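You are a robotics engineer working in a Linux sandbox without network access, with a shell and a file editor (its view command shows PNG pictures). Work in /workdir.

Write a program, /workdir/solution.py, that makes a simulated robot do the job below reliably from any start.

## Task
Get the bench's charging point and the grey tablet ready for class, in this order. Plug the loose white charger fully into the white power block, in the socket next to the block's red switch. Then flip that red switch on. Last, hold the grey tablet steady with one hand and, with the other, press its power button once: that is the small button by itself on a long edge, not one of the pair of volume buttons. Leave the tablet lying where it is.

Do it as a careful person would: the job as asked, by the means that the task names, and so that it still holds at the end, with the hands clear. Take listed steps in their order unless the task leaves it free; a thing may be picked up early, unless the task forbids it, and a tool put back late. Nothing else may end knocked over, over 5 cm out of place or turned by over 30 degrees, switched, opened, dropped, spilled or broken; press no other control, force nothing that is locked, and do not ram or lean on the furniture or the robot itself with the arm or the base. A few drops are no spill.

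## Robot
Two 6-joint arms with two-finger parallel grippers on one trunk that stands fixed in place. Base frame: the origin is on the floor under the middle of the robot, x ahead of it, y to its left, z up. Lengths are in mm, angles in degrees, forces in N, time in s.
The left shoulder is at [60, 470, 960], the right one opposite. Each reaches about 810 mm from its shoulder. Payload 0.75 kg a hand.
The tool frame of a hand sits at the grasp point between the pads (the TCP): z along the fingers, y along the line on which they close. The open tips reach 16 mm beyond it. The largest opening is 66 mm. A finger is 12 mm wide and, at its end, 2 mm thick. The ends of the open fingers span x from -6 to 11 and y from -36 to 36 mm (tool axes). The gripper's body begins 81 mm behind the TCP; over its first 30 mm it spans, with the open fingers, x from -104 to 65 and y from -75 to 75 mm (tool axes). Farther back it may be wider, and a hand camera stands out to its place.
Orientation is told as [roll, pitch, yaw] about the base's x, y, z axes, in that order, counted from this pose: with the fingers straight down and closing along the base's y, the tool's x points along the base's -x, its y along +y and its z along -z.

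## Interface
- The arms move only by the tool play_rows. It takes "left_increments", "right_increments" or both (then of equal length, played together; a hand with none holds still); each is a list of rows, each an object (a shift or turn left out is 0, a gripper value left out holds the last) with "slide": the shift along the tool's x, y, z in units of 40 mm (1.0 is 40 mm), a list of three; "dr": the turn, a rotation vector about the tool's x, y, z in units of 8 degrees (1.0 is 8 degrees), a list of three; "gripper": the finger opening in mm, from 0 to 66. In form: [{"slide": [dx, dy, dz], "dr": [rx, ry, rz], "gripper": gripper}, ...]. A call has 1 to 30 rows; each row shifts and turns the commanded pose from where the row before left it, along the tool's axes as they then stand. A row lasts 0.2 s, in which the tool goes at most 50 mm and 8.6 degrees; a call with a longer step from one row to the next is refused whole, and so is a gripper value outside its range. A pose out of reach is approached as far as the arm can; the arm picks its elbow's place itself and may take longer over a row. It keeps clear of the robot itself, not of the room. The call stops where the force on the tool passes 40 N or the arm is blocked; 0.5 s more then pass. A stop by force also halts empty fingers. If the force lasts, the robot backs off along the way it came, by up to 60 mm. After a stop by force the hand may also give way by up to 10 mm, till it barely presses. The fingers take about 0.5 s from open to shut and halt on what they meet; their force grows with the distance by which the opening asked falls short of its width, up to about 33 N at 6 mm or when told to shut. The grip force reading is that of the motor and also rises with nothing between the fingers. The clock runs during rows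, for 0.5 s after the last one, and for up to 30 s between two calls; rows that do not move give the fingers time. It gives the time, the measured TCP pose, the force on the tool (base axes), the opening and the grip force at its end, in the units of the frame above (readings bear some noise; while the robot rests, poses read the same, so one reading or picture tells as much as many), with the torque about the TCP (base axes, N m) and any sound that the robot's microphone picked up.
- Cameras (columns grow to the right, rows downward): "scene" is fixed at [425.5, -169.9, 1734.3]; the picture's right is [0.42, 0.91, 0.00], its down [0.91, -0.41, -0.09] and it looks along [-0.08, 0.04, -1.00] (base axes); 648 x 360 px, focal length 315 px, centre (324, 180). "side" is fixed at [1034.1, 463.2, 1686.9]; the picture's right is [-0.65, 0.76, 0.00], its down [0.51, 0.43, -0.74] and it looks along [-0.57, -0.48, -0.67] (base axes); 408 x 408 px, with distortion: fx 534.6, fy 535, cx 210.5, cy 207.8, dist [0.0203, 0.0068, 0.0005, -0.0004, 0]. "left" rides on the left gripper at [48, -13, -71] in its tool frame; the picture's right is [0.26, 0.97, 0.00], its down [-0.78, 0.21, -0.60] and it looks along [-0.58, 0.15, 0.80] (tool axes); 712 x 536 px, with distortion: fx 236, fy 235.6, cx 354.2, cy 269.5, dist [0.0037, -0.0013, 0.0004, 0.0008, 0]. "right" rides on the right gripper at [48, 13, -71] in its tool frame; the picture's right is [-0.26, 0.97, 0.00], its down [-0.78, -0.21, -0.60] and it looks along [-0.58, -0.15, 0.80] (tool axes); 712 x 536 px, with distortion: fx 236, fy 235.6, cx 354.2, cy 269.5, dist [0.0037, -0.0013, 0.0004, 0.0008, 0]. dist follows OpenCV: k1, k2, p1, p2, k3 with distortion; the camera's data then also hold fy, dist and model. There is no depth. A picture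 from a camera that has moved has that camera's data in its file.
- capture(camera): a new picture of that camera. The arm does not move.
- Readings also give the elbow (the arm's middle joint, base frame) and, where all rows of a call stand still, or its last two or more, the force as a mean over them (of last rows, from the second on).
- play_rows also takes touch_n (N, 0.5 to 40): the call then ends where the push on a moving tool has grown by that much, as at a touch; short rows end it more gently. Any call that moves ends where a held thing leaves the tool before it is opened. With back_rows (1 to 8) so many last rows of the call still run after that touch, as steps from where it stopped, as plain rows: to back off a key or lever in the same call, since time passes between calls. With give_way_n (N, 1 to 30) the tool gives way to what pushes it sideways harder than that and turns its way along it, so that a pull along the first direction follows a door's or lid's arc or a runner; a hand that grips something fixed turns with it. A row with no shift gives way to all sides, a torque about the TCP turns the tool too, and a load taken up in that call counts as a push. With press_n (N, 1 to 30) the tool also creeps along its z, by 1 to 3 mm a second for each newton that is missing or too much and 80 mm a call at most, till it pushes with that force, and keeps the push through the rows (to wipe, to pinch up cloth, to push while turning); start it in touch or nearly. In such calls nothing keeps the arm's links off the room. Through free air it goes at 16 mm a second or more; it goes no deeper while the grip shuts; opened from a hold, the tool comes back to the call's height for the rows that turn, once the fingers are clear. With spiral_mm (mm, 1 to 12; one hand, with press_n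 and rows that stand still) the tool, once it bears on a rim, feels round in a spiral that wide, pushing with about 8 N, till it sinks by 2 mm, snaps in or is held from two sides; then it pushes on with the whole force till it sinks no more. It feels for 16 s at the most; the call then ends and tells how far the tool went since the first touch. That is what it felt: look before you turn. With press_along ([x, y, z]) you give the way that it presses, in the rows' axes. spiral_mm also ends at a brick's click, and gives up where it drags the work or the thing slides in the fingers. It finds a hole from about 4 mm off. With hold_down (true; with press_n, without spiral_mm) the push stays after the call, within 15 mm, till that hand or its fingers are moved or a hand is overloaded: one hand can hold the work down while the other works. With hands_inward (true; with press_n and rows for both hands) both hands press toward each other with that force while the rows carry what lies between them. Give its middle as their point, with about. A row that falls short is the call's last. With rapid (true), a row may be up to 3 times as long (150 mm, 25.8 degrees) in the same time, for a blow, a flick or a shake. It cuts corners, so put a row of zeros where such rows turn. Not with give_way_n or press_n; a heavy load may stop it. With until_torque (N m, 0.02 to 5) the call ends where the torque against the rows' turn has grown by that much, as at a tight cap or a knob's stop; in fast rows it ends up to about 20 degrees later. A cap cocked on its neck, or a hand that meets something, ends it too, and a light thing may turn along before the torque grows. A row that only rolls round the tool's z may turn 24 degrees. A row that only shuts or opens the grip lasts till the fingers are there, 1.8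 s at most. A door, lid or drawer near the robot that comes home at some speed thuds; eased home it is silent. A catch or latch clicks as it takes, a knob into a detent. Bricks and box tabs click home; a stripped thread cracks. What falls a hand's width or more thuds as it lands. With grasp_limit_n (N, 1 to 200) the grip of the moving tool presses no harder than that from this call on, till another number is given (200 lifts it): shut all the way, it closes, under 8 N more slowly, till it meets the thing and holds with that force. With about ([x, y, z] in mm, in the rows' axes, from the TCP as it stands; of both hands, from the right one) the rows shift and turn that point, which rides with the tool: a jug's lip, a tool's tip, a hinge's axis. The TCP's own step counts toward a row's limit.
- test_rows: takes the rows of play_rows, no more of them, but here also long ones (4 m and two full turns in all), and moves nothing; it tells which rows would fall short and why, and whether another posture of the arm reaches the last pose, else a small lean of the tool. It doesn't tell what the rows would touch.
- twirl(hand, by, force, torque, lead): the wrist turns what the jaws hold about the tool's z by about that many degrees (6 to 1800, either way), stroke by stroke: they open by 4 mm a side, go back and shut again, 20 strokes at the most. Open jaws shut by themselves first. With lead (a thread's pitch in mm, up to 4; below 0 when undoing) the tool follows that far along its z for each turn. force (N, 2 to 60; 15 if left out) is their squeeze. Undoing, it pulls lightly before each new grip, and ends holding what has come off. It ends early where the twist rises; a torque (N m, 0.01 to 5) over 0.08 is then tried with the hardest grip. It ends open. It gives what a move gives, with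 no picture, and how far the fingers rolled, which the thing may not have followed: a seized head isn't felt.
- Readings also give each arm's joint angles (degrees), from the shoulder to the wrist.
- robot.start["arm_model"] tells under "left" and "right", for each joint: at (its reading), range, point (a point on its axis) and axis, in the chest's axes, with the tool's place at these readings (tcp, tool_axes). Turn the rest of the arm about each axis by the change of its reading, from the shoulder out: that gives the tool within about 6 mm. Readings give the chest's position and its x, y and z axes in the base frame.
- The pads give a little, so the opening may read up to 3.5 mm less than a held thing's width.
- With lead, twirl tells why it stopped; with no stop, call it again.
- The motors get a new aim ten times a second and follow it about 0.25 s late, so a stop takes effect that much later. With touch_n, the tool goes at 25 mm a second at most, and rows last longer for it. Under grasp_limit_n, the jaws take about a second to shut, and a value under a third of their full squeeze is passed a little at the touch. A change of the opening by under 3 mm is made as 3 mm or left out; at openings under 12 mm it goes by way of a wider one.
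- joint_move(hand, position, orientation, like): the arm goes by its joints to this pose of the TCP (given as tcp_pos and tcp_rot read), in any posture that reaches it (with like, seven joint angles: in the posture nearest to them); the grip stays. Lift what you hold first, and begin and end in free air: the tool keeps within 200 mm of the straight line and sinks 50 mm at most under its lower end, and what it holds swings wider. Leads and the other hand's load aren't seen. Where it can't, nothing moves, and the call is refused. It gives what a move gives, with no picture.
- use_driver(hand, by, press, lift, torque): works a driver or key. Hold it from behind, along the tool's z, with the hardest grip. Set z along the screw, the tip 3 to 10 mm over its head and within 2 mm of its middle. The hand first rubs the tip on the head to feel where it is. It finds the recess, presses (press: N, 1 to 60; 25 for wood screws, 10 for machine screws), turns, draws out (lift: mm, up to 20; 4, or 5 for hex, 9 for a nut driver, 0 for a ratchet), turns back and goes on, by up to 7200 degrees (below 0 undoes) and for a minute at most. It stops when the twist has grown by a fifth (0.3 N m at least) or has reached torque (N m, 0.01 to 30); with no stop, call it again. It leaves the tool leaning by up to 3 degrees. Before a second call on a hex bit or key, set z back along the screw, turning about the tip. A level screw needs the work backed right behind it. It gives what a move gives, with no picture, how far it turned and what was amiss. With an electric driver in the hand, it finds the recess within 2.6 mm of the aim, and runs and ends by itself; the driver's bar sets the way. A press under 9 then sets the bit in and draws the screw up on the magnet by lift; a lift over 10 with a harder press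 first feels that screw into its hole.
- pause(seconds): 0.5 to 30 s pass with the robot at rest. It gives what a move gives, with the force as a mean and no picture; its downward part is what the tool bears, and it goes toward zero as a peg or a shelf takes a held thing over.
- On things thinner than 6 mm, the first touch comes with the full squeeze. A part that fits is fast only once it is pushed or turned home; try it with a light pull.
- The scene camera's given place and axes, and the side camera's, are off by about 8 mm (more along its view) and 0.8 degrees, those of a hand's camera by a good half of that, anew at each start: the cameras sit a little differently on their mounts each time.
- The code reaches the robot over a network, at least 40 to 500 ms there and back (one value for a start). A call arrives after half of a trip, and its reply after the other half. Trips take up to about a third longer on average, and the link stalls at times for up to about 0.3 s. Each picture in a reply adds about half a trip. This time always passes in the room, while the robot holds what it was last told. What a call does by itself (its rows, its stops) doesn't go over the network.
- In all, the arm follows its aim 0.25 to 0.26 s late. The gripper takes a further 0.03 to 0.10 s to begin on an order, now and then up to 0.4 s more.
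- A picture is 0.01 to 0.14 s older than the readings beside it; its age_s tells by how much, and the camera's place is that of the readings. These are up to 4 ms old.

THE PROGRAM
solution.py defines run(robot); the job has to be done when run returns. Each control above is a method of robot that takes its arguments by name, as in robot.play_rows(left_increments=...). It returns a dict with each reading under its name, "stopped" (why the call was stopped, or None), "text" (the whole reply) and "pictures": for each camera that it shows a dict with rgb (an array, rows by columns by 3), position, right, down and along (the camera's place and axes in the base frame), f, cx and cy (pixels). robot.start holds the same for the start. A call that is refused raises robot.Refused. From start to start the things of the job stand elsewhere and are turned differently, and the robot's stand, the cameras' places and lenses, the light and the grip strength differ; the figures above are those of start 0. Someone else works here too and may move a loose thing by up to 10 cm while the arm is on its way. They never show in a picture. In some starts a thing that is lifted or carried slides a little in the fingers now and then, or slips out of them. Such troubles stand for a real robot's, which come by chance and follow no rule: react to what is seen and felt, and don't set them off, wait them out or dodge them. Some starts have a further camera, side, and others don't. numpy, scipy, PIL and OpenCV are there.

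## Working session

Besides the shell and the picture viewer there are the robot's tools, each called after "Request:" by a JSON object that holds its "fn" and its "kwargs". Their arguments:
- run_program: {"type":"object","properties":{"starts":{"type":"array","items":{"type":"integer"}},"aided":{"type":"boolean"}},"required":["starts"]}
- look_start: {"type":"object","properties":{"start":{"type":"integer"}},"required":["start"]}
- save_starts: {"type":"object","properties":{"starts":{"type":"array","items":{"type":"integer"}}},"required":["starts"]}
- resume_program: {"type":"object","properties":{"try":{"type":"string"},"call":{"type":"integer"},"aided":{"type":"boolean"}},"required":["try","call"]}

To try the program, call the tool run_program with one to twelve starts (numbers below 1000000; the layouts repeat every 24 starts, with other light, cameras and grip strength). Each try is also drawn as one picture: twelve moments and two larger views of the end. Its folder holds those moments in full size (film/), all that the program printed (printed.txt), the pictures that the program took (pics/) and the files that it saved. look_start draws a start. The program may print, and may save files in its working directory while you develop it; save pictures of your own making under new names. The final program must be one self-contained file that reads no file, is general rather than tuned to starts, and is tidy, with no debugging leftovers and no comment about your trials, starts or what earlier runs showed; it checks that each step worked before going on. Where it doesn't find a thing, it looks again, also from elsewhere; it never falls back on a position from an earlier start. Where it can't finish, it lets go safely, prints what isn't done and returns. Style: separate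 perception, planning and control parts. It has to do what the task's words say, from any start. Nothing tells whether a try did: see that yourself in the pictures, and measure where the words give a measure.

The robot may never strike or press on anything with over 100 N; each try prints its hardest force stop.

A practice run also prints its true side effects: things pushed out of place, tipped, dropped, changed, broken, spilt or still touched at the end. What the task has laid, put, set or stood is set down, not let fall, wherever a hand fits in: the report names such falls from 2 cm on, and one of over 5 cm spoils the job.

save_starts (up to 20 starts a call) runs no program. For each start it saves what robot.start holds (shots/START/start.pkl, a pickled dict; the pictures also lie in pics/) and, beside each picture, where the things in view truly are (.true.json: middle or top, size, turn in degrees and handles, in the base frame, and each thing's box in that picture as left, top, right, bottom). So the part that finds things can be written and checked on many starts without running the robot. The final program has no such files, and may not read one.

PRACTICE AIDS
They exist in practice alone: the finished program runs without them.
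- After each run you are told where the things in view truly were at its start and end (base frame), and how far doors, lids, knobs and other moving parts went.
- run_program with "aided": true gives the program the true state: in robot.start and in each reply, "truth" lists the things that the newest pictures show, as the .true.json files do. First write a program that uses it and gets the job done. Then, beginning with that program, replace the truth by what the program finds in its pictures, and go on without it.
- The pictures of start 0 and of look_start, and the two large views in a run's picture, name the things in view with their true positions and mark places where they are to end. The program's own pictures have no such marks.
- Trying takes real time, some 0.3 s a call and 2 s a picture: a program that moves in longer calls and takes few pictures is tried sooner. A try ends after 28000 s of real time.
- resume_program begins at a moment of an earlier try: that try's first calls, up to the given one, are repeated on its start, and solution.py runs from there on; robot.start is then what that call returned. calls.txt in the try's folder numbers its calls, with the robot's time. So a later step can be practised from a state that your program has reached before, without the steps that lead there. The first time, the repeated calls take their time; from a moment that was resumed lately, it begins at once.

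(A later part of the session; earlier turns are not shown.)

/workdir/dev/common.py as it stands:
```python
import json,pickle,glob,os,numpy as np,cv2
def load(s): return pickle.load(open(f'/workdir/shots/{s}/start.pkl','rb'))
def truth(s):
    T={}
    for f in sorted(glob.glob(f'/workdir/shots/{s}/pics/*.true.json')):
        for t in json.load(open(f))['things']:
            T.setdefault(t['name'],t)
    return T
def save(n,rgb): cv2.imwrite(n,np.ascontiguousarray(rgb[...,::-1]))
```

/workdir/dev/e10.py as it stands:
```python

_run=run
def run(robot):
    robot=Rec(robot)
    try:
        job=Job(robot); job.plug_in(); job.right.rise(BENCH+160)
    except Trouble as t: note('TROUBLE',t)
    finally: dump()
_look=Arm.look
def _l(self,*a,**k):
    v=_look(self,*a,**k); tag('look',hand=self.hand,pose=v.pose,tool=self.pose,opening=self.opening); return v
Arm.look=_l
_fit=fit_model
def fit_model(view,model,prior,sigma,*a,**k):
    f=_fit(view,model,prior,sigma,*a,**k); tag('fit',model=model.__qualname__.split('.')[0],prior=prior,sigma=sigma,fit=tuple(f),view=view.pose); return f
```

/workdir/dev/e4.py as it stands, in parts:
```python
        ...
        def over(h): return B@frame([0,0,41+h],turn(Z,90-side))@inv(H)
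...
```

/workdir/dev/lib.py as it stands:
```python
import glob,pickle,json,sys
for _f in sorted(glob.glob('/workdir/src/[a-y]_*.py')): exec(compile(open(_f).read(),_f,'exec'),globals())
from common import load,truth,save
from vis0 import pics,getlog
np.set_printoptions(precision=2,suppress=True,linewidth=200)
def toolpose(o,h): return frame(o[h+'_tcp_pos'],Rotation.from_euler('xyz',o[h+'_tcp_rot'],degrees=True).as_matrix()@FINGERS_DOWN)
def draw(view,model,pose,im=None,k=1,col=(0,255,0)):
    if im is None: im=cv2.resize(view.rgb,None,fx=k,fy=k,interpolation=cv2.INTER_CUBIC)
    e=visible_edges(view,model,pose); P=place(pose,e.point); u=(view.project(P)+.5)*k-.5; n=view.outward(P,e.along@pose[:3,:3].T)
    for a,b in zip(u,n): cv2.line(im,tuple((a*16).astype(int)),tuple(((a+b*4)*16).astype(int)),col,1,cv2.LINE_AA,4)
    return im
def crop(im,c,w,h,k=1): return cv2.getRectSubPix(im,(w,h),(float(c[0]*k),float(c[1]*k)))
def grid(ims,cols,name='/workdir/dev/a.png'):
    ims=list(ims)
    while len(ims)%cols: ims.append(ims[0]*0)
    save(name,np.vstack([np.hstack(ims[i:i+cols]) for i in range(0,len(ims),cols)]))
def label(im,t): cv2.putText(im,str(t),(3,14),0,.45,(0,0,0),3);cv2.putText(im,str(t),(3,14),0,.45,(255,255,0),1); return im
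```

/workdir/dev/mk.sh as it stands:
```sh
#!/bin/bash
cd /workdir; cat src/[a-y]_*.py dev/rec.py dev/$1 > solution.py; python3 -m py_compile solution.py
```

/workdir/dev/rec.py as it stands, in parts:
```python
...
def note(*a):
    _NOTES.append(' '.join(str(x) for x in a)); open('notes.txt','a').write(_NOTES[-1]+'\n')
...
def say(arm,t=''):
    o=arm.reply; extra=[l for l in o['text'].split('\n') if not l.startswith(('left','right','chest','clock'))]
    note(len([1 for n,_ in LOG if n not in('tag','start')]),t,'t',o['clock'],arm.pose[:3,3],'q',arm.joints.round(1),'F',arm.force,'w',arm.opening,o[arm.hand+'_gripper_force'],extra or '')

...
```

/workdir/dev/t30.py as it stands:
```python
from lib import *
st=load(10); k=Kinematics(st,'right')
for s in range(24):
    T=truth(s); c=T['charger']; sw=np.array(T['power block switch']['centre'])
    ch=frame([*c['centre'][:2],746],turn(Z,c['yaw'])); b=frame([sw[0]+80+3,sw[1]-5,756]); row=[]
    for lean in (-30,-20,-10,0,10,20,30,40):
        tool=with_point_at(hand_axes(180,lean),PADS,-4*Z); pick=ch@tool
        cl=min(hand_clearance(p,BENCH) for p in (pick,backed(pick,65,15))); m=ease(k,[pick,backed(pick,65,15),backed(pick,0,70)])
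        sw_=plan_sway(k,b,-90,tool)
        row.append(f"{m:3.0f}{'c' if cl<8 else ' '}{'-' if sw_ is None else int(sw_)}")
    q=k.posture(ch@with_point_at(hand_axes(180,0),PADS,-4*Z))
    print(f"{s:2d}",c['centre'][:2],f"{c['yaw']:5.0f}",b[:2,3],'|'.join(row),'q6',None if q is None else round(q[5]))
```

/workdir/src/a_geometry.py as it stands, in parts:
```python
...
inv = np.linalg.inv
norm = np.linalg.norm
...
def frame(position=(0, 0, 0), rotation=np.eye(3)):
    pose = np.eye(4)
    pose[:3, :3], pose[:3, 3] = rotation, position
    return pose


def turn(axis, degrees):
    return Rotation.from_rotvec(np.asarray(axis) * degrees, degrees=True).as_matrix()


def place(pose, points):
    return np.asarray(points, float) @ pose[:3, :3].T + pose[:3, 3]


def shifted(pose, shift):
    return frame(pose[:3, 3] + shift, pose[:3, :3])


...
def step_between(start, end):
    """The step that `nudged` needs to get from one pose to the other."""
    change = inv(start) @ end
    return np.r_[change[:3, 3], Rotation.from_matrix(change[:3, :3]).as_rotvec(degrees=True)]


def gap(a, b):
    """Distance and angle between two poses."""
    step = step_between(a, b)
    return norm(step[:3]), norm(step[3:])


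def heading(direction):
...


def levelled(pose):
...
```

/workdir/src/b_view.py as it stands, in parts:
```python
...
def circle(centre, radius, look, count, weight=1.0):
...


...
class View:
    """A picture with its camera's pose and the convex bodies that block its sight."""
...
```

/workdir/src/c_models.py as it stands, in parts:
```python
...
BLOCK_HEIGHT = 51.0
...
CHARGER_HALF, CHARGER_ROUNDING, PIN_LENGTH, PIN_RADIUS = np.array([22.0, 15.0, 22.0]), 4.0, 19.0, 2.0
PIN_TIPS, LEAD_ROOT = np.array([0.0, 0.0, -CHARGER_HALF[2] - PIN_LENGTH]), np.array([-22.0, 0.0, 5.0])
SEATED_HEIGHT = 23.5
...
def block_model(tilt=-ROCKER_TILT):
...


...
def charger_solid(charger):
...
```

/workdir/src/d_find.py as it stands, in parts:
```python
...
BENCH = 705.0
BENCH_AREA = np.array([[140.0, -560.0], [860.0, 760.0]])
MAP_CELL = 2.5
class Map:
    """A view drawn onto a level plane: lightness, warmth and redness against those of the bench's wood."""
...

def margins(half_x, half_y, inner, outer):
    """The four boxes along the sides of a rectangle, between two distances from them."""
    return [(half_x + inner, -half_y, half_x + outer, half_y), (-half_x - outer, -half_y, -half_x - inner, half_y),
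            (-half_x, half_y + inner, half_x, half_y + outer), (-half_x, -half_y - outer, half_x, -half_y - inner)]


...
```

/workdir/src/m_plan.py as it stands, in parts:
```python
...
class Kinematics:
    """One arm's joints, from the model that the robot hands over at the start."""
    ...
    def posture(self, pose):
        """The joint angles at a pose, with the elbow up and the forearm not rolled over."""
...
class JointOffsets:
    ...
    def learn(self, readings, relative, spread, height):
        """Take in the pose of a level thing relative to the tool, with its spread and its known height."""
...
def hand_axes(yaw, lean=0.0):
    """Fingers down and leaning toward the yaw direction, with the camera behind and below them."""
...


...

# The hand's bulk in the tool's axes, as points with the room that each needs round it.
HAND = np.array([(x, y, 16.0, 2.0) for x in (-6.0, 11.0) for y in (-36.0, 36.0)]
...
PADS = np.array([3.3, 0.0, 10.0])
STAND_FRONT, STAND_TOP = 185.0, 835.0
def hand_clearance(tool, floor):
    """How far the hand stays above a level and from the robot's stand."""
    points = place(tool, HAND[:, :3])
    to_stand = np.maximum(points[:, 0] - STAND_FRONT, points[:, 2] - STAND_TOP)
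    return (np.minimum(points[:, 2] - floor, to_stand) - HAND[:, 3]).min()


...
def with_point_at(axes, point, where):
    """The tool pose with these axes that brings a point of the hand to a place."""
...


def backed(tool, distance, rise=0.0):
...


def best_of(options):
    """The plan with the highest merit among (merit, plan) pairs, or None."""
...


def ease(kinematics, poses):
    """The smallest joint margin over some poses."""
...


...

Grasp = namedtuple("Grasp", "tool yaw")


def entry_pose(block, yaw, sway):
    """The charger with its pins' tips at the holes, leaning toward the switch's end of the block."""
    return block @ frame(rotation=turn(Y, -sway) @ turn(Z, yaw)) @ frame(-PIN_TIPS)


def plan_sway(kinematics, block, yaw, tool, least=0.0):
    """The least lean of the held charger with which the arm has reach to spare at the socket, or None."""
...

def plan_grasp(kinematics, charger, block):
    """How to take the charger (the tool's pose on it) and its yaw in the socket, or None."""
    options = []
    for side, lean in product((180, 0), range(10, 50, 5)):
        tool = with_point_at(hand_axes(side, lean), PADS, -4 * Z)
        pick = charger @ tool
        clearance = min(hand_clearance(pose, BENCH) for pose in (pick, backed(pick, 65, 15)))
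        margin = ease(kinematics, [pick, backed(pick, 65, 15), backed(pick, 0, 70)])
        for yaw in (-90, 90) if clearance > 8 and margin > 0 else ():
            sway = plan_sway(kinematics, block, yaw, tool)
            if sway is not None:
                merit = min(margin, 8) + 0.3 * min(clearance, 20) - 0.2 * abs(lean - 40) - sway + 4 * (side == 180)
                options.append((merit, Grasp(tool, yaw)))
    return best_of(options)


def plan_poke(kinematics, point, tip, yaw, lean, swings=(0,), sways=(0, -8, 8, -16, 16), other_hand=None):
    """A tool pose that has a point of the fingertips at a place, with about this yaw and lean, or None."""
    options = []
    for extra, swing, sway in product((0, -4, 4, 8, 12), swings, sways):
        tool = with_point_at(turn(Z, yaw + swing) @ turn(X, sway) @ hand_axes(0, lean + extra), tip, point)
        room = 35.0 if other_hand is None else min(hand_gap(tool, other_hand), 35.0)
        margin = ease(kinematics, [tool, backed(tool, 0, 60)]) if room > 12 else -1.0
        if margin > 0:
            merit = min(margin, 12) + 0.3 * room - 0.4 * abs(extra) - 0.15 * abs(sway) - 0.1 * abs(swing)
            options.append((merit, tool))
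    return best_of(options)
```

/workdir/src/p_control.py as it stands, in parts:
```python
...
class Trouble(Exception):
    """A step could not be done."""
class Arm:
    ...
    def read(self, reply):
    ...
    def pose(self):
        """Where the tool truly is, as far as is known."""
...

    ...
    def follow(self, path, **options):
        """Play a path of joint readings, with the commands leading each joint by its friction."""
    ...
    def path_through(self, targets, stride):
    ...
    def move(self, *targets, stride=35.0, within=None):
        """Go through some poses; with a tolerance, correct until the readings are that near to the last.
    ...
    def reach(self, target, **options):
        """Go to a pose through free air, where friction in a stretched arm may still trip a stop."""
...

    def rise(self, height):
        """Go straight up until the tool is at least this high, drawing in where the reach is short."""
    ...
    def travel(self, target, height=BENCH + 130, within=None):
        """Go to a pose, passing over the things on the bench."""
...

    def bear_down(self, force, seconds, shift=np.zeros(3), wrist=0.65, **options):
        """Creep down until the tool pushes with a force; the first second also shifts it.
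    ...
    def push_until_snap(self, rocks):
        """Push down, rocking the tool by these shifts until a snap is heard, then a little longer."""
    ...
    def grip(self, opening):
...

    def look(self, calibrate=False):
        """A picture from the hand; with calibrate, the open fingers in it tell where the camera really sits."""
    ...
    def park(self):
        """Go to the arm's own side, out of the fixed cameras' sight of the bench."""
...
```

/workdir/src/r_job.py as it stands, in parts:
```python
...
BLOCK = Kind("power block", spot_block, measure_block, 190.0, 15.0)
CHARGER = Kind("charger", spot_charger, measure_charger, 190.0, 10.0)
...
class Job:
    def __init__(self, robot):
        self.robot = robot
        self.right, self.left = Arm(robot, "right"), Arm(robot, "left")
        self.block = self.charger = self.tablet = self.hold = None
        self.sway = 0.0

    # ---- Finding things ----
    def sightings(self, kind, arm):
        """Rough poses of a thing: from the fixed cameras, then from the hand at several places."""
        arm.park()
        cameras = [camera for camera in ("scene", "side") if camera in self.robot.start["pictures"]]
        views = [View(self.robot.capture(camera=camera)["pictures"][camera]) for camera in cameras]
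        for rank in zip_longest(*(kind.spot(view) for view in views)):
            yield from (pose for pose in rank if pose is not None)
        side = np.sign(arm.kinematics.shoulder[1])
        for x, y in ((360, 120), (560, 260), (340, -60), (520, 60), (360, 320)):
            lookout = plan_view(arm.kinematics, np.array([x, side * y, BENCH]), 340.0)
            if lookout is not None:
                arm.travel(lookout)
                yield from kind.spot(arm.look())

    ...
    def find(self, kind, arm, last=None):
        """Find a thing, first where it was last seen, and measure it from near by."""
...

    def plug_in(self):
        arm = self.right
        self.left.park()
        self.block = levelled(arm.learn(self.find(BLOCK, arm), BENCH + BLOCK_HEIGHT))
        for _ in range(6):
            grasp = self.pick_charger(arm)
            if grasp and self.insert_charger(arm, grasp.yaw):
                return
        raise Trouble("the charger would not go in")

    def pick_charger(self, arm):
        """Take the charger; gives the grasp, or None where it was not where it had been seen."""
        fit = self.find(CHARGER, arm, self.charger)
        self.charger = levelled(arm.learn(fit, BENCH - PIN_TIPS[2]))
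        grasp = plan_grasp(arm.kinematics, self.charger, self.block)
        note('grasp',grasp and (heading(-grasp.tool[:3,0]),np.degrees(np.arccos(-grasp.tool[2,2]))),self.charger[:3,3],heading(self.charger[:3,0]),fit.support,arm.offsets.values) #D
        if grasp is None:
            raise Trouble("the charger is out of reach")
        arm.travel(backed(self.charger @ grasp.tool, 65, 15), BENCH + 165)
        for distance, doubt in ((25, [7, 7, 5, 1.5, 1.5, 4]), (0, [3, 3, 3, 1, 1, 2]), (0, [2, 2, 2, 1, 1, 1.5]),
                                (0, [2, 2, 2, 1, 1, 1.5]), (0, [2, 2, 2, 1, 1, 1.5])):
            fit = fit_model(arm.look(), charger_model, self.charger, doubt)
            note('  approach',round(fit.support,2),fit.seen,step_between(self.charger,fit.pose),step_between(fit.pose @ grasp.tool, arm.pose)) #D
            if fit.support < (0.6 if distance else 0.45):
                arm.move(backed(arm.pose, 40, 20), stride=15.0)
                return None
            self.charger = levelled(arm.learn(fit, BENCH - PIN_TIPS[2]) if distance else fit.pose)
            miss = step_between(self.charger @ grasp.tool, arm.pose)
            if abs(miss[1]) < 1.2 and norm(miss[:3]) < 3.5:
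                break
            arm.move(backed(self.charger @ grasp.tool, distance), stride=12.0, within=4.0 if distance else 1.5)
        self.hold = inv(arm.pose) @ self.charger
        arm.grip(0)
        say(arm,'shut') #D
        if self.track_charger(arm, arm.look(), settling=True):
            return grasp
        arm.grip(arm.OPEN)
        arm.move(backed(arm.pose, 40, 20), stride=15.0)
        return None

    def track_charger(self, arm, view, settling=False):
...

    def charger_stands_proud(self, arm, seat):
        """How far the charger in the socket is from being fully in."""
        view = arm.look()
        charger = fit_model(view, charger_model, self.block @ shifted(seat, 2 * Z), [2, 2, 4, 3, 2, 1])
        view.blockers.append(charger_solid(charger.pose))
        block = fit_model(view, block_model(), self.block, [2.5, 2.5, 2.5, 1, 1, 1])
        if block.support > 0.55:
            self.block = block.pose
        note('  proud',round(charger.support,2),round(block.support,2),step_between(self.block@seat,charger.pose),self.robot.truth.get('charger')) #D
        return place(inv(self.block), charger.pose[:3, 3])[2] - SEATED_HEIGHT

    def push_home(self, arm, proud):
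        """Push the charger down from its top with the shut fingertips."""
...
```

View /workdir/dev/a.png

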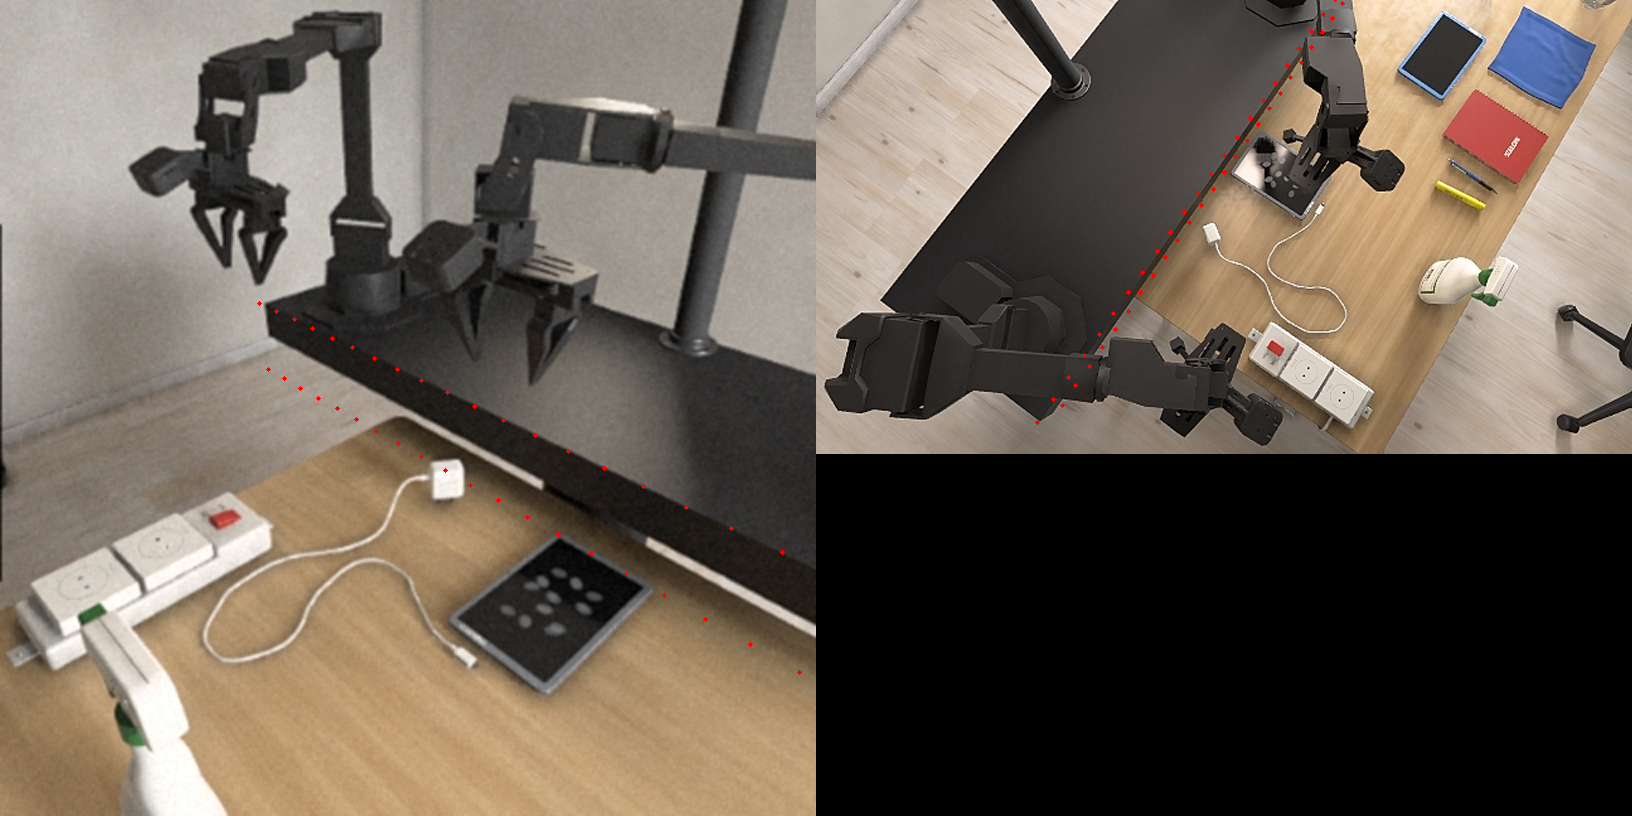

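```bash
cd /workdir; python3 - <<'E'
p='src/m_plan.py'; s=open(p).read()
old=s[s.index("# The hand's bulk in the tool's axes"):s.index("PADS = ")]
new='''# The open hand's bulk in the tool's axes, as balls (middle and radius).
HAND = np.array([(x, y, 16, 2) for x in (-6, 11) for y in (-36, 36)] + [(0, y, -50, 22) for y in (-48, 48)]
                + [(x, y, -96, 18) for x in (-25, 25) for y in (-62, 62)] + [(48, y, -71, 24) for y in (-13, 13)]
                + [(-80, y, -100, 30) for y in (-12, 12)] + [(0, 0, z, 50) for z in (-150, -200)], float)
# The same bulk, more roughly, for keeping the two hands apart.
HAND_BALLS = np.array([(-80.0, 0, -100, 32), (0, -50, -96, 34), (0, 0, -96, 34), (0, 50, -96, 34), (0, 0, -150, 45)])
'''
s=s.replace(old,new); open(p,'w').write(s)
E
python3 dev/t30.py; cat > dev/t32.py <<'E'
from lib import *
st=load(10); k=Kinematics(st,'right')
for sock in ((577,-285),(627,-285),(577,-235),(627,-185)):
  for off in ((-250,25),(-220,50),(-280,50)):
    ch=frame([sock[0]+off[0],sock[1]+off[1],746],turn(Z,-90)); row=[]
    for lean in (-30,-15,0,20,40):
        pick=ch@with_point_at(hand_axes(180,lean),PADS,-4*Z)
        row.append(f"{ease(k,[pick,backed(pick,0,80)]):3.0f} c{hand_clearance(pick,BENCH):3.0f}")
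    print(sock,off,row,k.posture(pick))
E
python3 dev/t32.py
```

```text
 0 [291.0, -62.0]   -65 [ 630. -285.]  14c-| 20c10| 25 5| 29 2| 31 0| 29 0| 28 0| 30 0 q6 -54
 1 [296.0, -56.0]  -150 [ 630. -285.]   0 -| 15 10| 22 5| 27 2| 30 0| 18 0| 13c0| 17c0 q6 30
 2 [282.0, -137.0]   130 [ 630. -285.]  35 -| 31 10| 29 5| 31 2| 36c0| 33c0| 29c0| 25c0 q6 106
 3 [350.0, -7.0]     3 [ 580. -235.]  22c-| 21 4| 20 0| 16 0| 11 0| -2 0| -1 0| -1 0 q6 -125
 4 [325.0, -144.0]   146 [ 580. -285.]  29 3| 32 0| 34 0| 34 0| 34 0| 34 0| 31 0| 28c0 q6 84
 5 [348.0, -20.0]  -103 [ 630. -235.]  -1 -|-10 -|  9 -| 18 6| 23 3| 22 1| 10 0|  8 0 q6 -20
 6 [237.0, -100.0]   145 [ 580. -235.]  33 -| 35 4| 32c0| 33c0| 36c0| 33c0| 30c0| 25c0 q6 99
 7 [321.0, -87.0]   -95 [ 630. -235.]   7 -| 17 -| 24 -| 29 6| 28 3| 16 1| 11 0| 17 0 q6 -29
 8 [289.0, -77.0]   -78 [ 630. -235.]  14 -| 20 -| 26 -| 31 6| 29 3| 21 1| 19 0| 24 0 q6 -42
 9 [239.0, -68.0]  -127 [ 580. -235.]  12c-| 20c4| 27c0| 33c0| 23c0|  8c0|  0c0|  5c0 q6 13
10 [367.0, 49.0]   112 [ 630. -185.]  13 -| 11 -|  7 -| -2 -| -1 8| -1 5| -1 3| -1 2 q6 127
11 [352.0, 5.0]   -53 [ 630. -185.]  -1 -|  2 -|  9 -| 13 -| 15 8| 16 5| 16 3| 14 2 q6 -68
12 [320.0, 6.0]    78 [ 630. -185.]   8 -| 22 -| 15 -| 12 -|  9 8| -1 5| -1 3| -1 2 q6 163
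13 [331.0, -30.0]    69 [ 580. -235.]   2 -| 13 4|  8 0|  6 0|  4 0| -1 0| -1 0| -1 0 q6 169
14 [408.0, 11.0]    70 [ 630. -235.]  15 -| 18 -| 13 -|  3 6| -1 3| -1 1| -1 0| -1 0 q6 164
15 [279.0, -90.0]   -39 [ 630. -285.]  25c-| 29c10| 32c5| 33c2| 33c0| 32 0| 30 0| 27 0 q6 -81
16 [404.0, -158.0]   116 [ 630. -285.]  28 -| 30 10| 31 5| 30 2| 28 0| 25 0| 21 0| 16 0 q6 106
17 [362.0, -39.0]   -40 [ 630. -235.]  12 -| 16 -| 18 -| 20 6| 20 3| 19 1| 16 0| 13 0 q6 -85
18 [306.0, -75.0]    -6 [ 580. -235.]  30c-| 31c4| 31c0| 30c0| 27 0| 23 0| 18 0| 12 0 q6 -116
19 [350.0, -57.0]    53 [ 630. -235.]  -3 -| -2 -| -3 -| -3 6| -3 3| -3 1| -1 0| -1 0 q6 -178
20 [392.0, -140.0]   -60 [ 630. -285.]  20 -| 24 10| 27 5| 29 2| 30 0| 29 0| 28 0| 25 0 q6 -75
21 [305.0, -73.0]   -82 [ 630. -235.]  10 -| 18 -| 24 -| 29 6| 30 3| 21 1| 18 0| 23 0 q6 -39
22 [324.0, -30.0]   -19 [ 630. -235.]  20c-| 22c-| 23 -| 22 6| 20 3| 17 1| 13 0|  8 0 q6 -102
23 [305.0, -56.0]   108 [ 630. -185.]  25 -| 27 -| 30 -| 28 -| 23 8| 18 5| 11 3| -1 2 q6 131
(577, -285) (-250, 25) [' 32 c 25', ' 39 c 27', ' 24 c 29', ' 15 c 27', ' 20 c 25'] [  16.22   28.99  135.41   86.9    38.15 -155.33]
(577, -285) (-220, 50) [' 27 c 25', ' 35 c 27', ' 29 c 29', ' 18 c 27', ' 28 c 25'] [  19.07   31.45  127.65   82.73   37.73 -146.61]
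(577, -285) (-280, 50) [' 32 c 25', ' 40 c 27', ' 23 c 29', ' 12 c 27', ' 15 c 25'] [  23.42   27.87  139.52   97.9    36.52 -160.37]
(627, -285) (-250, 25) [' 28 c 25', ' 35 c 27', ' 29 c 29', ' 21 c 27', ' 31 c 25'] [  13.77   32.38  124.97   76.12   39.99 -144.45]
(627, -285) (-220, 50) [' 22 c 25', ' 30 c 27', ' 34 c 29', ' 24 c 27', ' 32 c 25'] [  16.48   35.39  116.86   72.37   40.26 -136.34]
(627, -285) (-280, 50) [' 28 c 25', ' 36 c 27', ' 28 c 29', ' 17 c 27', ' 26 c 25'] [  19.68   30.76  129.7    85.04   37.38 -148.81]
(577, -235) (-250, 25) [' 27 c 25', ' 35 c 27', ' 28 c 29', ' 15 c 27', ' 24 c 25'] [  25.55   30.15  131.61   92.29   35.45 -150.91]
(577, -235) (-220, 50) [' 22 c 25', ' 30 c 27', ' 33 c 29', ' 19 c 27', ' 27 c 25'] [  27.2    32.99  123.28   86.01   34.94 -141.35]
(577, -235) (-280, 50) [' 27 c 25', ' 35 c 27', ' 28 c 29', ' 12 c 27', ' 20 c 25'] [  32.78   29.23  134.6   102.58   33.6  -155.01]
(627, -185) (-250, 25) [' 17 c 25', ' 26 c 27', ' 32 c 29', ' 22 c 27', ' 26 c 25'] [  29.27   35.53  116.5    81.65   34.5  -133.78]
(627, -185) (-220, 50) ['  9 c 25', ' 19 c 27', ' 27 c 29', ' 26 c 27', ' 27 c 25'] [  30.29   39.28  107.14   74.47   35.15 -123.97]
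(627, -185) (-280, 50) [' 16 c 25', ' 25 c 27', ' 33 c 29', ' 19 c 27', ' 24 c 25'] [  35.22   34.45  119.31   89.28   31.66 -136.55]
```

```bash
cd /workdir; cat > dev/t33.py <<'E'
from lib import *
ims=[]
for s in (2,6,9,10,12,13,14,19,23,26,30,33):
    st=load(s); T=truth(s); sw=np.array(T['power block switch']['centre']); sock=sw[:2]+[80,-5]
    m=Map(View(st['pictures']['scene']),BENCH)
    im=np.dstack([m.bare*255,m.bare*255,((m.bare>0.3)|~m.known)*255]).astype(np.uint8)
    c=((sock+[-250,25]-BENCH_AREA[0])/MAP_CELL).astype(int); cv2.circle(im,tuple(c),16,(255,0,0),1)
    ims.append(label(np.ascontiguousarray(im[50:330,:260][::-1]),s))
grid(ims,6)
E
python3 dev/t33.py
```

```text
(no output)
```

View /workdir/dev/a.png

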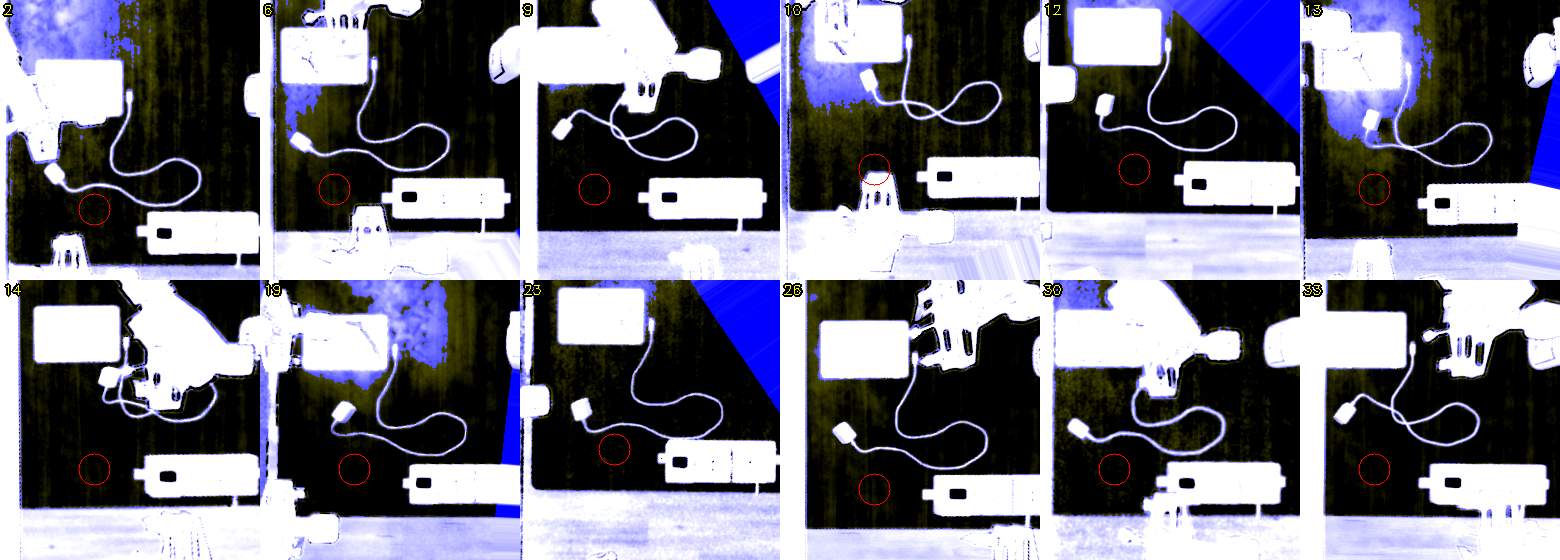

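```bash
cd /workdir; cp -r src dev/src_030; python3 - <<'E'
p='src/d_find.py'; s=open(p).read()
s=s.replace('''def margins(half_x''','''def free_room(view, points):
    """How far the bench is seen to be bare wood round each point."""
    top = Map(view, BENCH)
    room = cv2.distanceTransform(((top.bare < 0.3) & top.known).astype(np.uint8), cv2.DIST_L2, 5) * MAP_CELL
    cells = np.clip((points[:, :2] - BENCH_AREA[0]) / MAP_CELL, 0, np.array(room.shape[::-1]) - 1).astype(int)
    return room[cells[:, 1], cells[:, 0]]


def margins(half_x''')
open(p,'w').write(s)

p='src/m_plan.py'; s=open(p).read()
s=s.replace('''    to_stand = np.maximum(points[:, 0] - STAND_FRONT, points[:, 2] - STAND_TOP)
''','''    to_stand = norm(np.maximum(points[:, ::2] - [STAND_FRONT, STAND_TOP], 0), axis=1)
''')
old=s[s.index('Grasp = namedtuple'):s.index('def entry_pose')]
s=s.replace(old,'''def pivoting(start, end, point):
    """Poses from one to the other, between which a point of the hand keeps to a straight line."""
    twist = step_between(start, end)[3:]
    count = int(norm(twist) / 7) + 1
    return [with_point_at(start[:3, :3] @ turn(twist, share), point,
                          (1 - share) * place(start, point) + share * place(end, point))
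            for share in np.arange(1, count + 1) / count]


def side_grasp(lean=40.0, skew=0.0):
    """The tool's pose on the charger, with the pads on its broad sides and the camera away from the lead."""
    return with_point_at(hand_axes(180 + skew, lean), PADS, -4 * Z)


''')
old=s[s.index('def plan_grasp'):s.index('def plan_poke')]
s=s.replace(old,'''def plan_grasp(kinematics, charger):
    """The tool's pose on the charger with which to take it, or None."""
    options = []
    for lean, skew in product(range(-40, 45, 5), (0, -7, 7, -14, 14)):
        pick = charger @ side_grasp(lean, skew)
        clearance = min(hand_clearance(pose, BENCH) for pose in (pick, backed(pick, 65, 15)))
        margin = ease(kinematics, [pick, backed(pick, 65, 15), backed(pick, 0, 70)]) if clearance > 6 else -1.0
        if margin > 0:
            merit = min(margin, 8) + 0.4 * min(clearance, 20) + 0.1 * lean - 0.3 * abs(skew)
            options.append((merit, side_grasp(lean, skew)))
    return best_of(options)


def plan_rest(kinematics, overview, block, yaw, tool):
    """A free place beyond the block's end where the charger can stand while the hand shifts its grasp, or None."""
    points = place(block, list(product((-230, -260, -290), (-15, 10, 35, 60), [0])))
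    options = []
    for point, room in zip(points, free_room(overview, points)):
        rest = levelled(block) @ frame(rotation=turn(Z, yaw))
        rest[:3, 3] = point[0], point[1], BENCH - PIN_TIPS[2]
        margin = ease(kinematics, [rest @ tool, backed(rest @ tool, 0, 70), rest @ side_grasp()])
        if margin > 0:
            options.append((min(margin, 12) + 0.3 * min(room, 70), rest))
    return best_of(options)


''')
open(p,'w').write(s)

p='src/r_job.py'; s=open(p).read()
s=s.replace('''        self.block = self.charger = self.tablet = self.hold = None
        self.sway = 0.0
''','''        self.overview = self.block = self.charger = self.tablet = self.hold = None
        self.yaw = self.sway = 0.0
''')
s=s.replace('''        for rank in zip_longest''','''        self.overview = views[0]
        for rank in zip_longest''')
old=s[s.index("    def plug_in(self):"):s.index("    def charger_stands_proud")]
new='''    def plug_in(self):
        arm = self.right
        self.left.park()
        self.block = levelled(arm.learn(self.find(BLOCK, arm), BENCH + BLOCK_HEIGHT))
        # The lead has to leave toward the side where it lies, or it would double back under the charger.
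        self.yaw = -90.0 * np.sign(place(inv(self.block), [self.block[0, 3], 0, BENCH])[1])
        for _ in range(6):
            if self.pick_charger(arm) and self.insert_charger(arm):
                return
        raise Trouble("the charger would not go in")

    def pick_charger(self, arm):
        """Take the charger; false where it was not where it had been seen."""
        fit = self.find(CHARGER, arm, self.charger)
        self.charger = levelled(arm.learn(fit, BENCH - PIN_TIPS[2]))
        grasp = plan_grasp(arm.kinematics, self.charger)
        note('grasp',grasp is not None and (heading(grasp[:3,1]),np.degrees(np.arcsin(grasp[2,0]))),self.charger[:3,3],heading(self.charger[:3,0]),fit.support,arm.offsets.values) #D
        if grasp is None:
            raise Trouble("the charger is out of reach")
        arm.travel(backed(self.charger @ grasp, 65, 15), BENCH + 165)
        for distance, doubt in ((25, [7, 7, 5, 1.5, 1.5, 4]), (0, [3, 3, 3, 1, 1, 2]), (0, [2, 2, 2, 1, 1, 1.5]),
                                (0, [2, 2, 2, 1, 1, 1.5]), (0, [2, 2, 2, 1, 1, 1.5])):
            fit = fit_model(arm.look(), charger_model, self.charger, doubt)
            note('  approach',round(fit.support,2),fit.seen,step_between(self.charger,fit.pose),step_between(fit.pose @ grasp, arm.pose)) #D
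            if fit.support < (0.6 if distance else 0.45):
                arm.move(backed(arm.pose, 40, 20), stride=15.0)
                return False
            self.charger = levelled(arm.learn(fit, BENCH - PIN_TIPS[2]) if distance else fit.pose)
            miss = step_between(self.charger @ grasp, arm.pose)
            if abs(miss[1]) < 1.2 and norm(miss[:3]) < 3.5:
                break
            arm.move(backed(self.charger @ grasp, distance), stride=12.0, within=4.0 if distance else 1.5)
        return self.lift_charger(arm)

    def lift_charger(self, arm):
        """Shut the fingers round the charger and raise it a little; false where it did not come along."""
        self.hold = inv(arm.pose) @ self.charger
        arm.grip(0)
        say(arm,'shut') #D
        arm.move(shifted(arm.pose, 25 * Z), stride=12.0)
        self.hold[1, 3] = 0.0
        return self.track_charger(arm, arm.look(), [2, 1.5, 2, 2, 2, 5])

    def track_charger(self, arm, view, doubt=(1, 0.5, 1, 0.5, 1, 0.5)):
        """Measure how the charger lies between the fingers; false where it is not there."""
        if arm.opening < 20:
            return False
        prior = arm.pose @ self.hold
        steady = fit_model(view, charger_model, prior, doubt)
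        slid = fit_model(view, charger_model, shifted(prior, -6 * Z), np.maximum([8, 0.7, 11, 0.7, 10, 0.7], doubt))
        fit = slid if slid.support > steady.support + 0.08 else steady
        note('  hold',round(steady.support,2),round(slid.support,2),step_between(prior,fit.pose),inv(inv(arm.pose)@fit.pose)[:3]@np.r_[PADS,1],step_between(levelled(fit.pose),fit.pose)[3:],self.robot.truth.get('charger',{}).get('tilt')) #D
        if fit.support > 0.4:
            self.hold = inv(arm.pose) @ fit.pose
        return True

    def grasp_will_do(self, arm):
        """The hand has to lean well over for its camera to see the pins, and to reach a far socket."""
        sway = plan_sway(arm.kinematics, self.block, self.yaw, inv(self.hold))
        distance, angle = gap(inv(self.hold), side_grasp())
        return sway is not None and sway < 3.5 and distance < 20 and angle < 23

    def shift_grasp(self, arm):
        """Stand the charger on the bench, where the loosened fingers keep it upright, and lean the hand over."""
        rest = plan_rest(arm.kinematics, self.overview, self.block, self.yaw, inv(self.hold))
        if rest is None:
            raise Trouble("there is no place to stand the charger")
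        arm.travel(shifted(rest @ inv(self.hold), 30 * Z), arm.pose[2, 3] + 60, within=5.0)
        for height in (8, -3):
            if not self.track_charger(arm, arm.look()):
                return False
            arm.move(shifted(rest @ inv(self.hold), height * Z), stride=5.0, within=2.0 if height > 0 else None)
            say(arm,'rest') #D
        self.charger = arm.pose @ self.hold
        note('  stands',self.charger[:3,3],step_between(rest,self.charger)) #D
        self.charger = levelled(self.charger)
        arm.grip(2 * CHARGER_HALF[1] + 9)
        arm.look() #D
        note(self.robot.truth.get('charger')) #D
        arm.move(*pivoting(arm.pose, self.charger @ side_grasp(), PADS), within=2.5)
        arm.look() #D
        note(self.robot.truth.get('charger')) #D
        return self.lift_charger(arm)

    def over_socket(self, arm, height):
        """The tool's pose that has the held charger's pins this high above the holes."""
        self.sway = plan_sway(arm.kinematics, self.block, self.yaw, inv(self.hold), self.sway)
        if self.sway is None:
            raise Trouble("the socket is out of reach")
        return shifted(entry_pose(self.block, self.yaw, self.sway) @ inv(self.hold), height * self.block[:3, 2])

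    def sight_socket(self, arm, doubt=(2.5, 2.5, 2.5, 1, 1, 1)):
        """Measure the held charger and the block in one picture; gives the pins' tips and the twist."""
        view = arm.look()
        if not self.track_charger(arm, view):
            raise Trouble("the charger slipped out")
        charger = arm.pose @ self.hold
        view.blockers.append(charger_solid(charger))
        fit = fit_model(view, block_model(), self.block, doubt)
        if fit.support > 0.55:
            self.block = fit.pose
        entry = entry_pose(self.block, self.yaw, self.sway)
        note('  socket',round(fit.support,2),fit.seen,place(inv(self.block) @ charger, PIN_TIPS),step_between(entry, charger)[3:],self.sway,arm.joints[1:3]) #D
        return place(inv(self.block) @ charger, PIN_TIPS), gap(entry, charger)[1]

    def carry_charger(self, arm):
        """Bring the held charger over the socket; false where it is lost on the way."""
        for _ in range(2):
            if not (self.grasp_will_do(arm) or self.shift_grasp(arm)):
                return False
        self.sway = 0.0
        above = self.over_socket(arm, 38)
        arm.rise(above[2, 3])
        arm.reach(above, stride=25.0, within=8.0)
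        self.sight_socket(arm, [8, 8, 8, 2, 2, 3])
        return True

    def enter_holes(self, arm):
        """Steer the pins into the holes by sight and feel; false where they stand on the plate."""
        arm.move(self.over_socket(arm, 14), stride=8.0, within=3.0)
        allowance = np.zeros(3)
        for attempt in range(5):
            for _ in range(5):
                tips, twist = self.sight_socket(arm)
                if norm(tips[:2] - allowance[:2]) < 1.0 and 1.5 < tips[2] < 7 and twist < 1.8:
                    break
                arm.move(shifted(self.over_socket(arm, 4), self.block[:3, :3] @ allowance), stride=8.0, within=1.2)
            arm.follow(arm.path_through([shifted(self.over_socket(arm, -5), self.block[:3, :3] @ allowance)], 3.0))
            say(arm,'down') #D
            tips, _ = self.sight_socket(arm)
            note(self.robot.truth.get('charger')) #D
            # Pins that stand on the plate are at its height, which settles their distance from the camera.
            ray = tips - place(inv(self.block) @ arm.pose, arm.mount[:3, 3])
            miss = tips - ray * np.clip(tips[2], -2.5, 0) / ray[2]
            note('  miss',miss,allowance) #D
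            if norm(miss[:2]) > 2.0 and tips[2] > -4.5 and attempt < 2:
                allowance[:2] = np.clip(allowance[:2] - 0.7 * miss[:2], -4, 4)
                arm.move(shifted(arm.pose, 6 * Z), stride=6.0)
                continue
            arm.bear_down(12.0, 2.0, wrist=0.3, spiral_mm=4.0)
            say(arm,'press') #D
            tips, _ = self.sight_socket(arm)
            note(self.robot.truth.get('charger')) #D
            if "snap" in arm.heard or (tips[2] < -7 and norm(tips[:2]) < 8):
                return True
            arm.move(shifted(arm.pose, 8 * Z), stride=6.0)
        return False

    def insert_charger(self, arm):
        """Carry the held charger to the socket and push it home; false where it has to be taken anew."""
        if not self.carry_charger(arm):
            return False
        arm.heard = []
        if not self.enter_holes(arm):
            raise Trouble("the pins did not find the holes")
        if self.sway == 0:
            arm.push_until_snap([])
        arm.grip(arm.OPEN)
        arm.move(backed(arm.pose, 45, 10), stride=12.0)
        seat = frame(SEATED_HEIGHT * Z, turn(Z, self.yaw))
        for pushes in range(3):
            proud = self.charger_stands_proud(arm, seat)
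            if "snap" in arm.heard:
                return True
            viewpoint = arm.pose
            self.push_home(arm, proud)
            arm.grip(arm.OPEN)
            arm.travel(viewpoint, BENCH + 160)
        raise Trouble("the charger did not go fully in")

'''
s=s.replace(old,new); open(p,'w').write(s)
E
cat > dev/t34.py <<'E'
from lib import *
import time
st=load(10); k=Kinematics(st,'right')
for s in range(24):
    T=truth(s); c=T['charger']; sw=np.array(T['power block switch']['centre'])
    ch=frame([*c['centre'][:2],746],turn(Z,c['yaw'])); b=frame([sw[0]+80+3,sw[1]-5,756]); t=time.time()
    g=plan_grasp(k,ch); t=time.time()-t
    if g is None: print(s,None); continue
    r=plan_rest(k,View(load(s)['pictures']['scene']),b,-90,g)
    print(s,'skew %.0f lean %.0f'%(heading(g[:3,1])+90,np.degrees(np.arcsin(g[2,0]))),'sway',plan_sway(k,b,-90,g),'c %.0f m %.0f'%(hand_clearance(ch@g,BENCH),ease(k,[ch@g])),'%.1fs'%t,r[:2,3]-b[:2,3])
E
python3 dev/t34.py
```

```text
0 skew -0 lean -40 sway 0.0 c 25 m 30 0.3s [-230.   35.]
1 skew -0 lean -15 sway 0.0 c 20 m 24 0.3s [-230.  -15.]
2 skew -0 lean 0 sway 2.0 c 20 m 31 0.2s [-230.   10.]
3 skew -0 lean -10 sway 0.0 c 28 m 11 0.7s [-230.   60.]
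4 skew -0 lean -30 sway 0.0 c 26 m 31 0.3s [-230.  -15.]
5 skew -0 lean -40 sway 0.0 c 25 m 8 1.5s [-230.   10.]
6 skew -0 lean 30 sway None c 21 m 33 0.1s [-260.   35.]
7 skew -0 lean -40 sway 0.0 c 25 m 17 0.6s [-230.  -15.]
8 skew -0 lean -40 sway 0.0 c 25 m 24 0.3s [-230.   10.]
9 skew -7 lean 30 sway None c 17 m 13 0.1s [-230.   10.]
10 skew -0 lean 15 sway None c 27 m 9 1.1s [-290.   60.]
11 skew -0 lean -40 sway 2.0 c 25 m 14 0.6s [-230.   10.]
12 skew -0 lean -10 sway 8.0 c 28 m 9 0.9s [-230.  -15.]
13 skew 7 lean -15 sway 0.0 c 27 m 10 0.8s [-230.  -15.]
14 skew -0 lean 5 sway 8.0 c 28 m 9 1.3s [-230.   10.]
15 skew -0 lean -40 sway 0.0 c 25 m 27 0.1s [-230.   35.]
16 skew -0 lean -40 sway 0.0 c 25 m 16 0.4s [-230.  -15.]
17 skew -0 lean -40 sway 0.0 c 25 m 13 0.4s [-260.   60.]
18 skew -0 lean -40 sway 0.0 c 25 m 12 0.2s [-230.   35.]
19 skew -14 lean -15 sway 0.0 c 27 m 8 0.9s [-230.  -15.]
20 skew -0 lean -40 sway 0.0 c 25 m 25 0.4s [-230.   10.]
21 skew -0 lean -40 sway 0.0 c 25 m 23 0.3s [-230.  -15.]
22 skew -0 lean -40 sway 0.0 c 25 m 8 0.1s [-230.   10.]
23 skew -0 lean -30 sway 3.0 c 21 m 11 0.4s [-230.   10.]
```

```bash
cd /workdir; python3 - <<'E'
p='src/r_job.py'; s=open(p).read()
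s=s.replace('''        # The lead has to leave toward the side where it lies, or it would double back under the charger.
        self.yaw = -90.0 * np.sign(place(inv(self.block), [self.block[0, 3], 0, BENCH])[1])
''','''        # The lead has to leave toward the middle of the bench, or it would double back under the charger.
        self.yaw = 90.0 * np.sign(place(inv(self.block), arm.kinematics.shoulder)[1])
''').replace("np.degrees(np.arcsin(grasp[2,0]))","-np.degrees(np.arcsin(grasp[2,0]))")
open(p,'w').write(s)
E
dev/mk.sh e10.py
```

```text
(no output)
```

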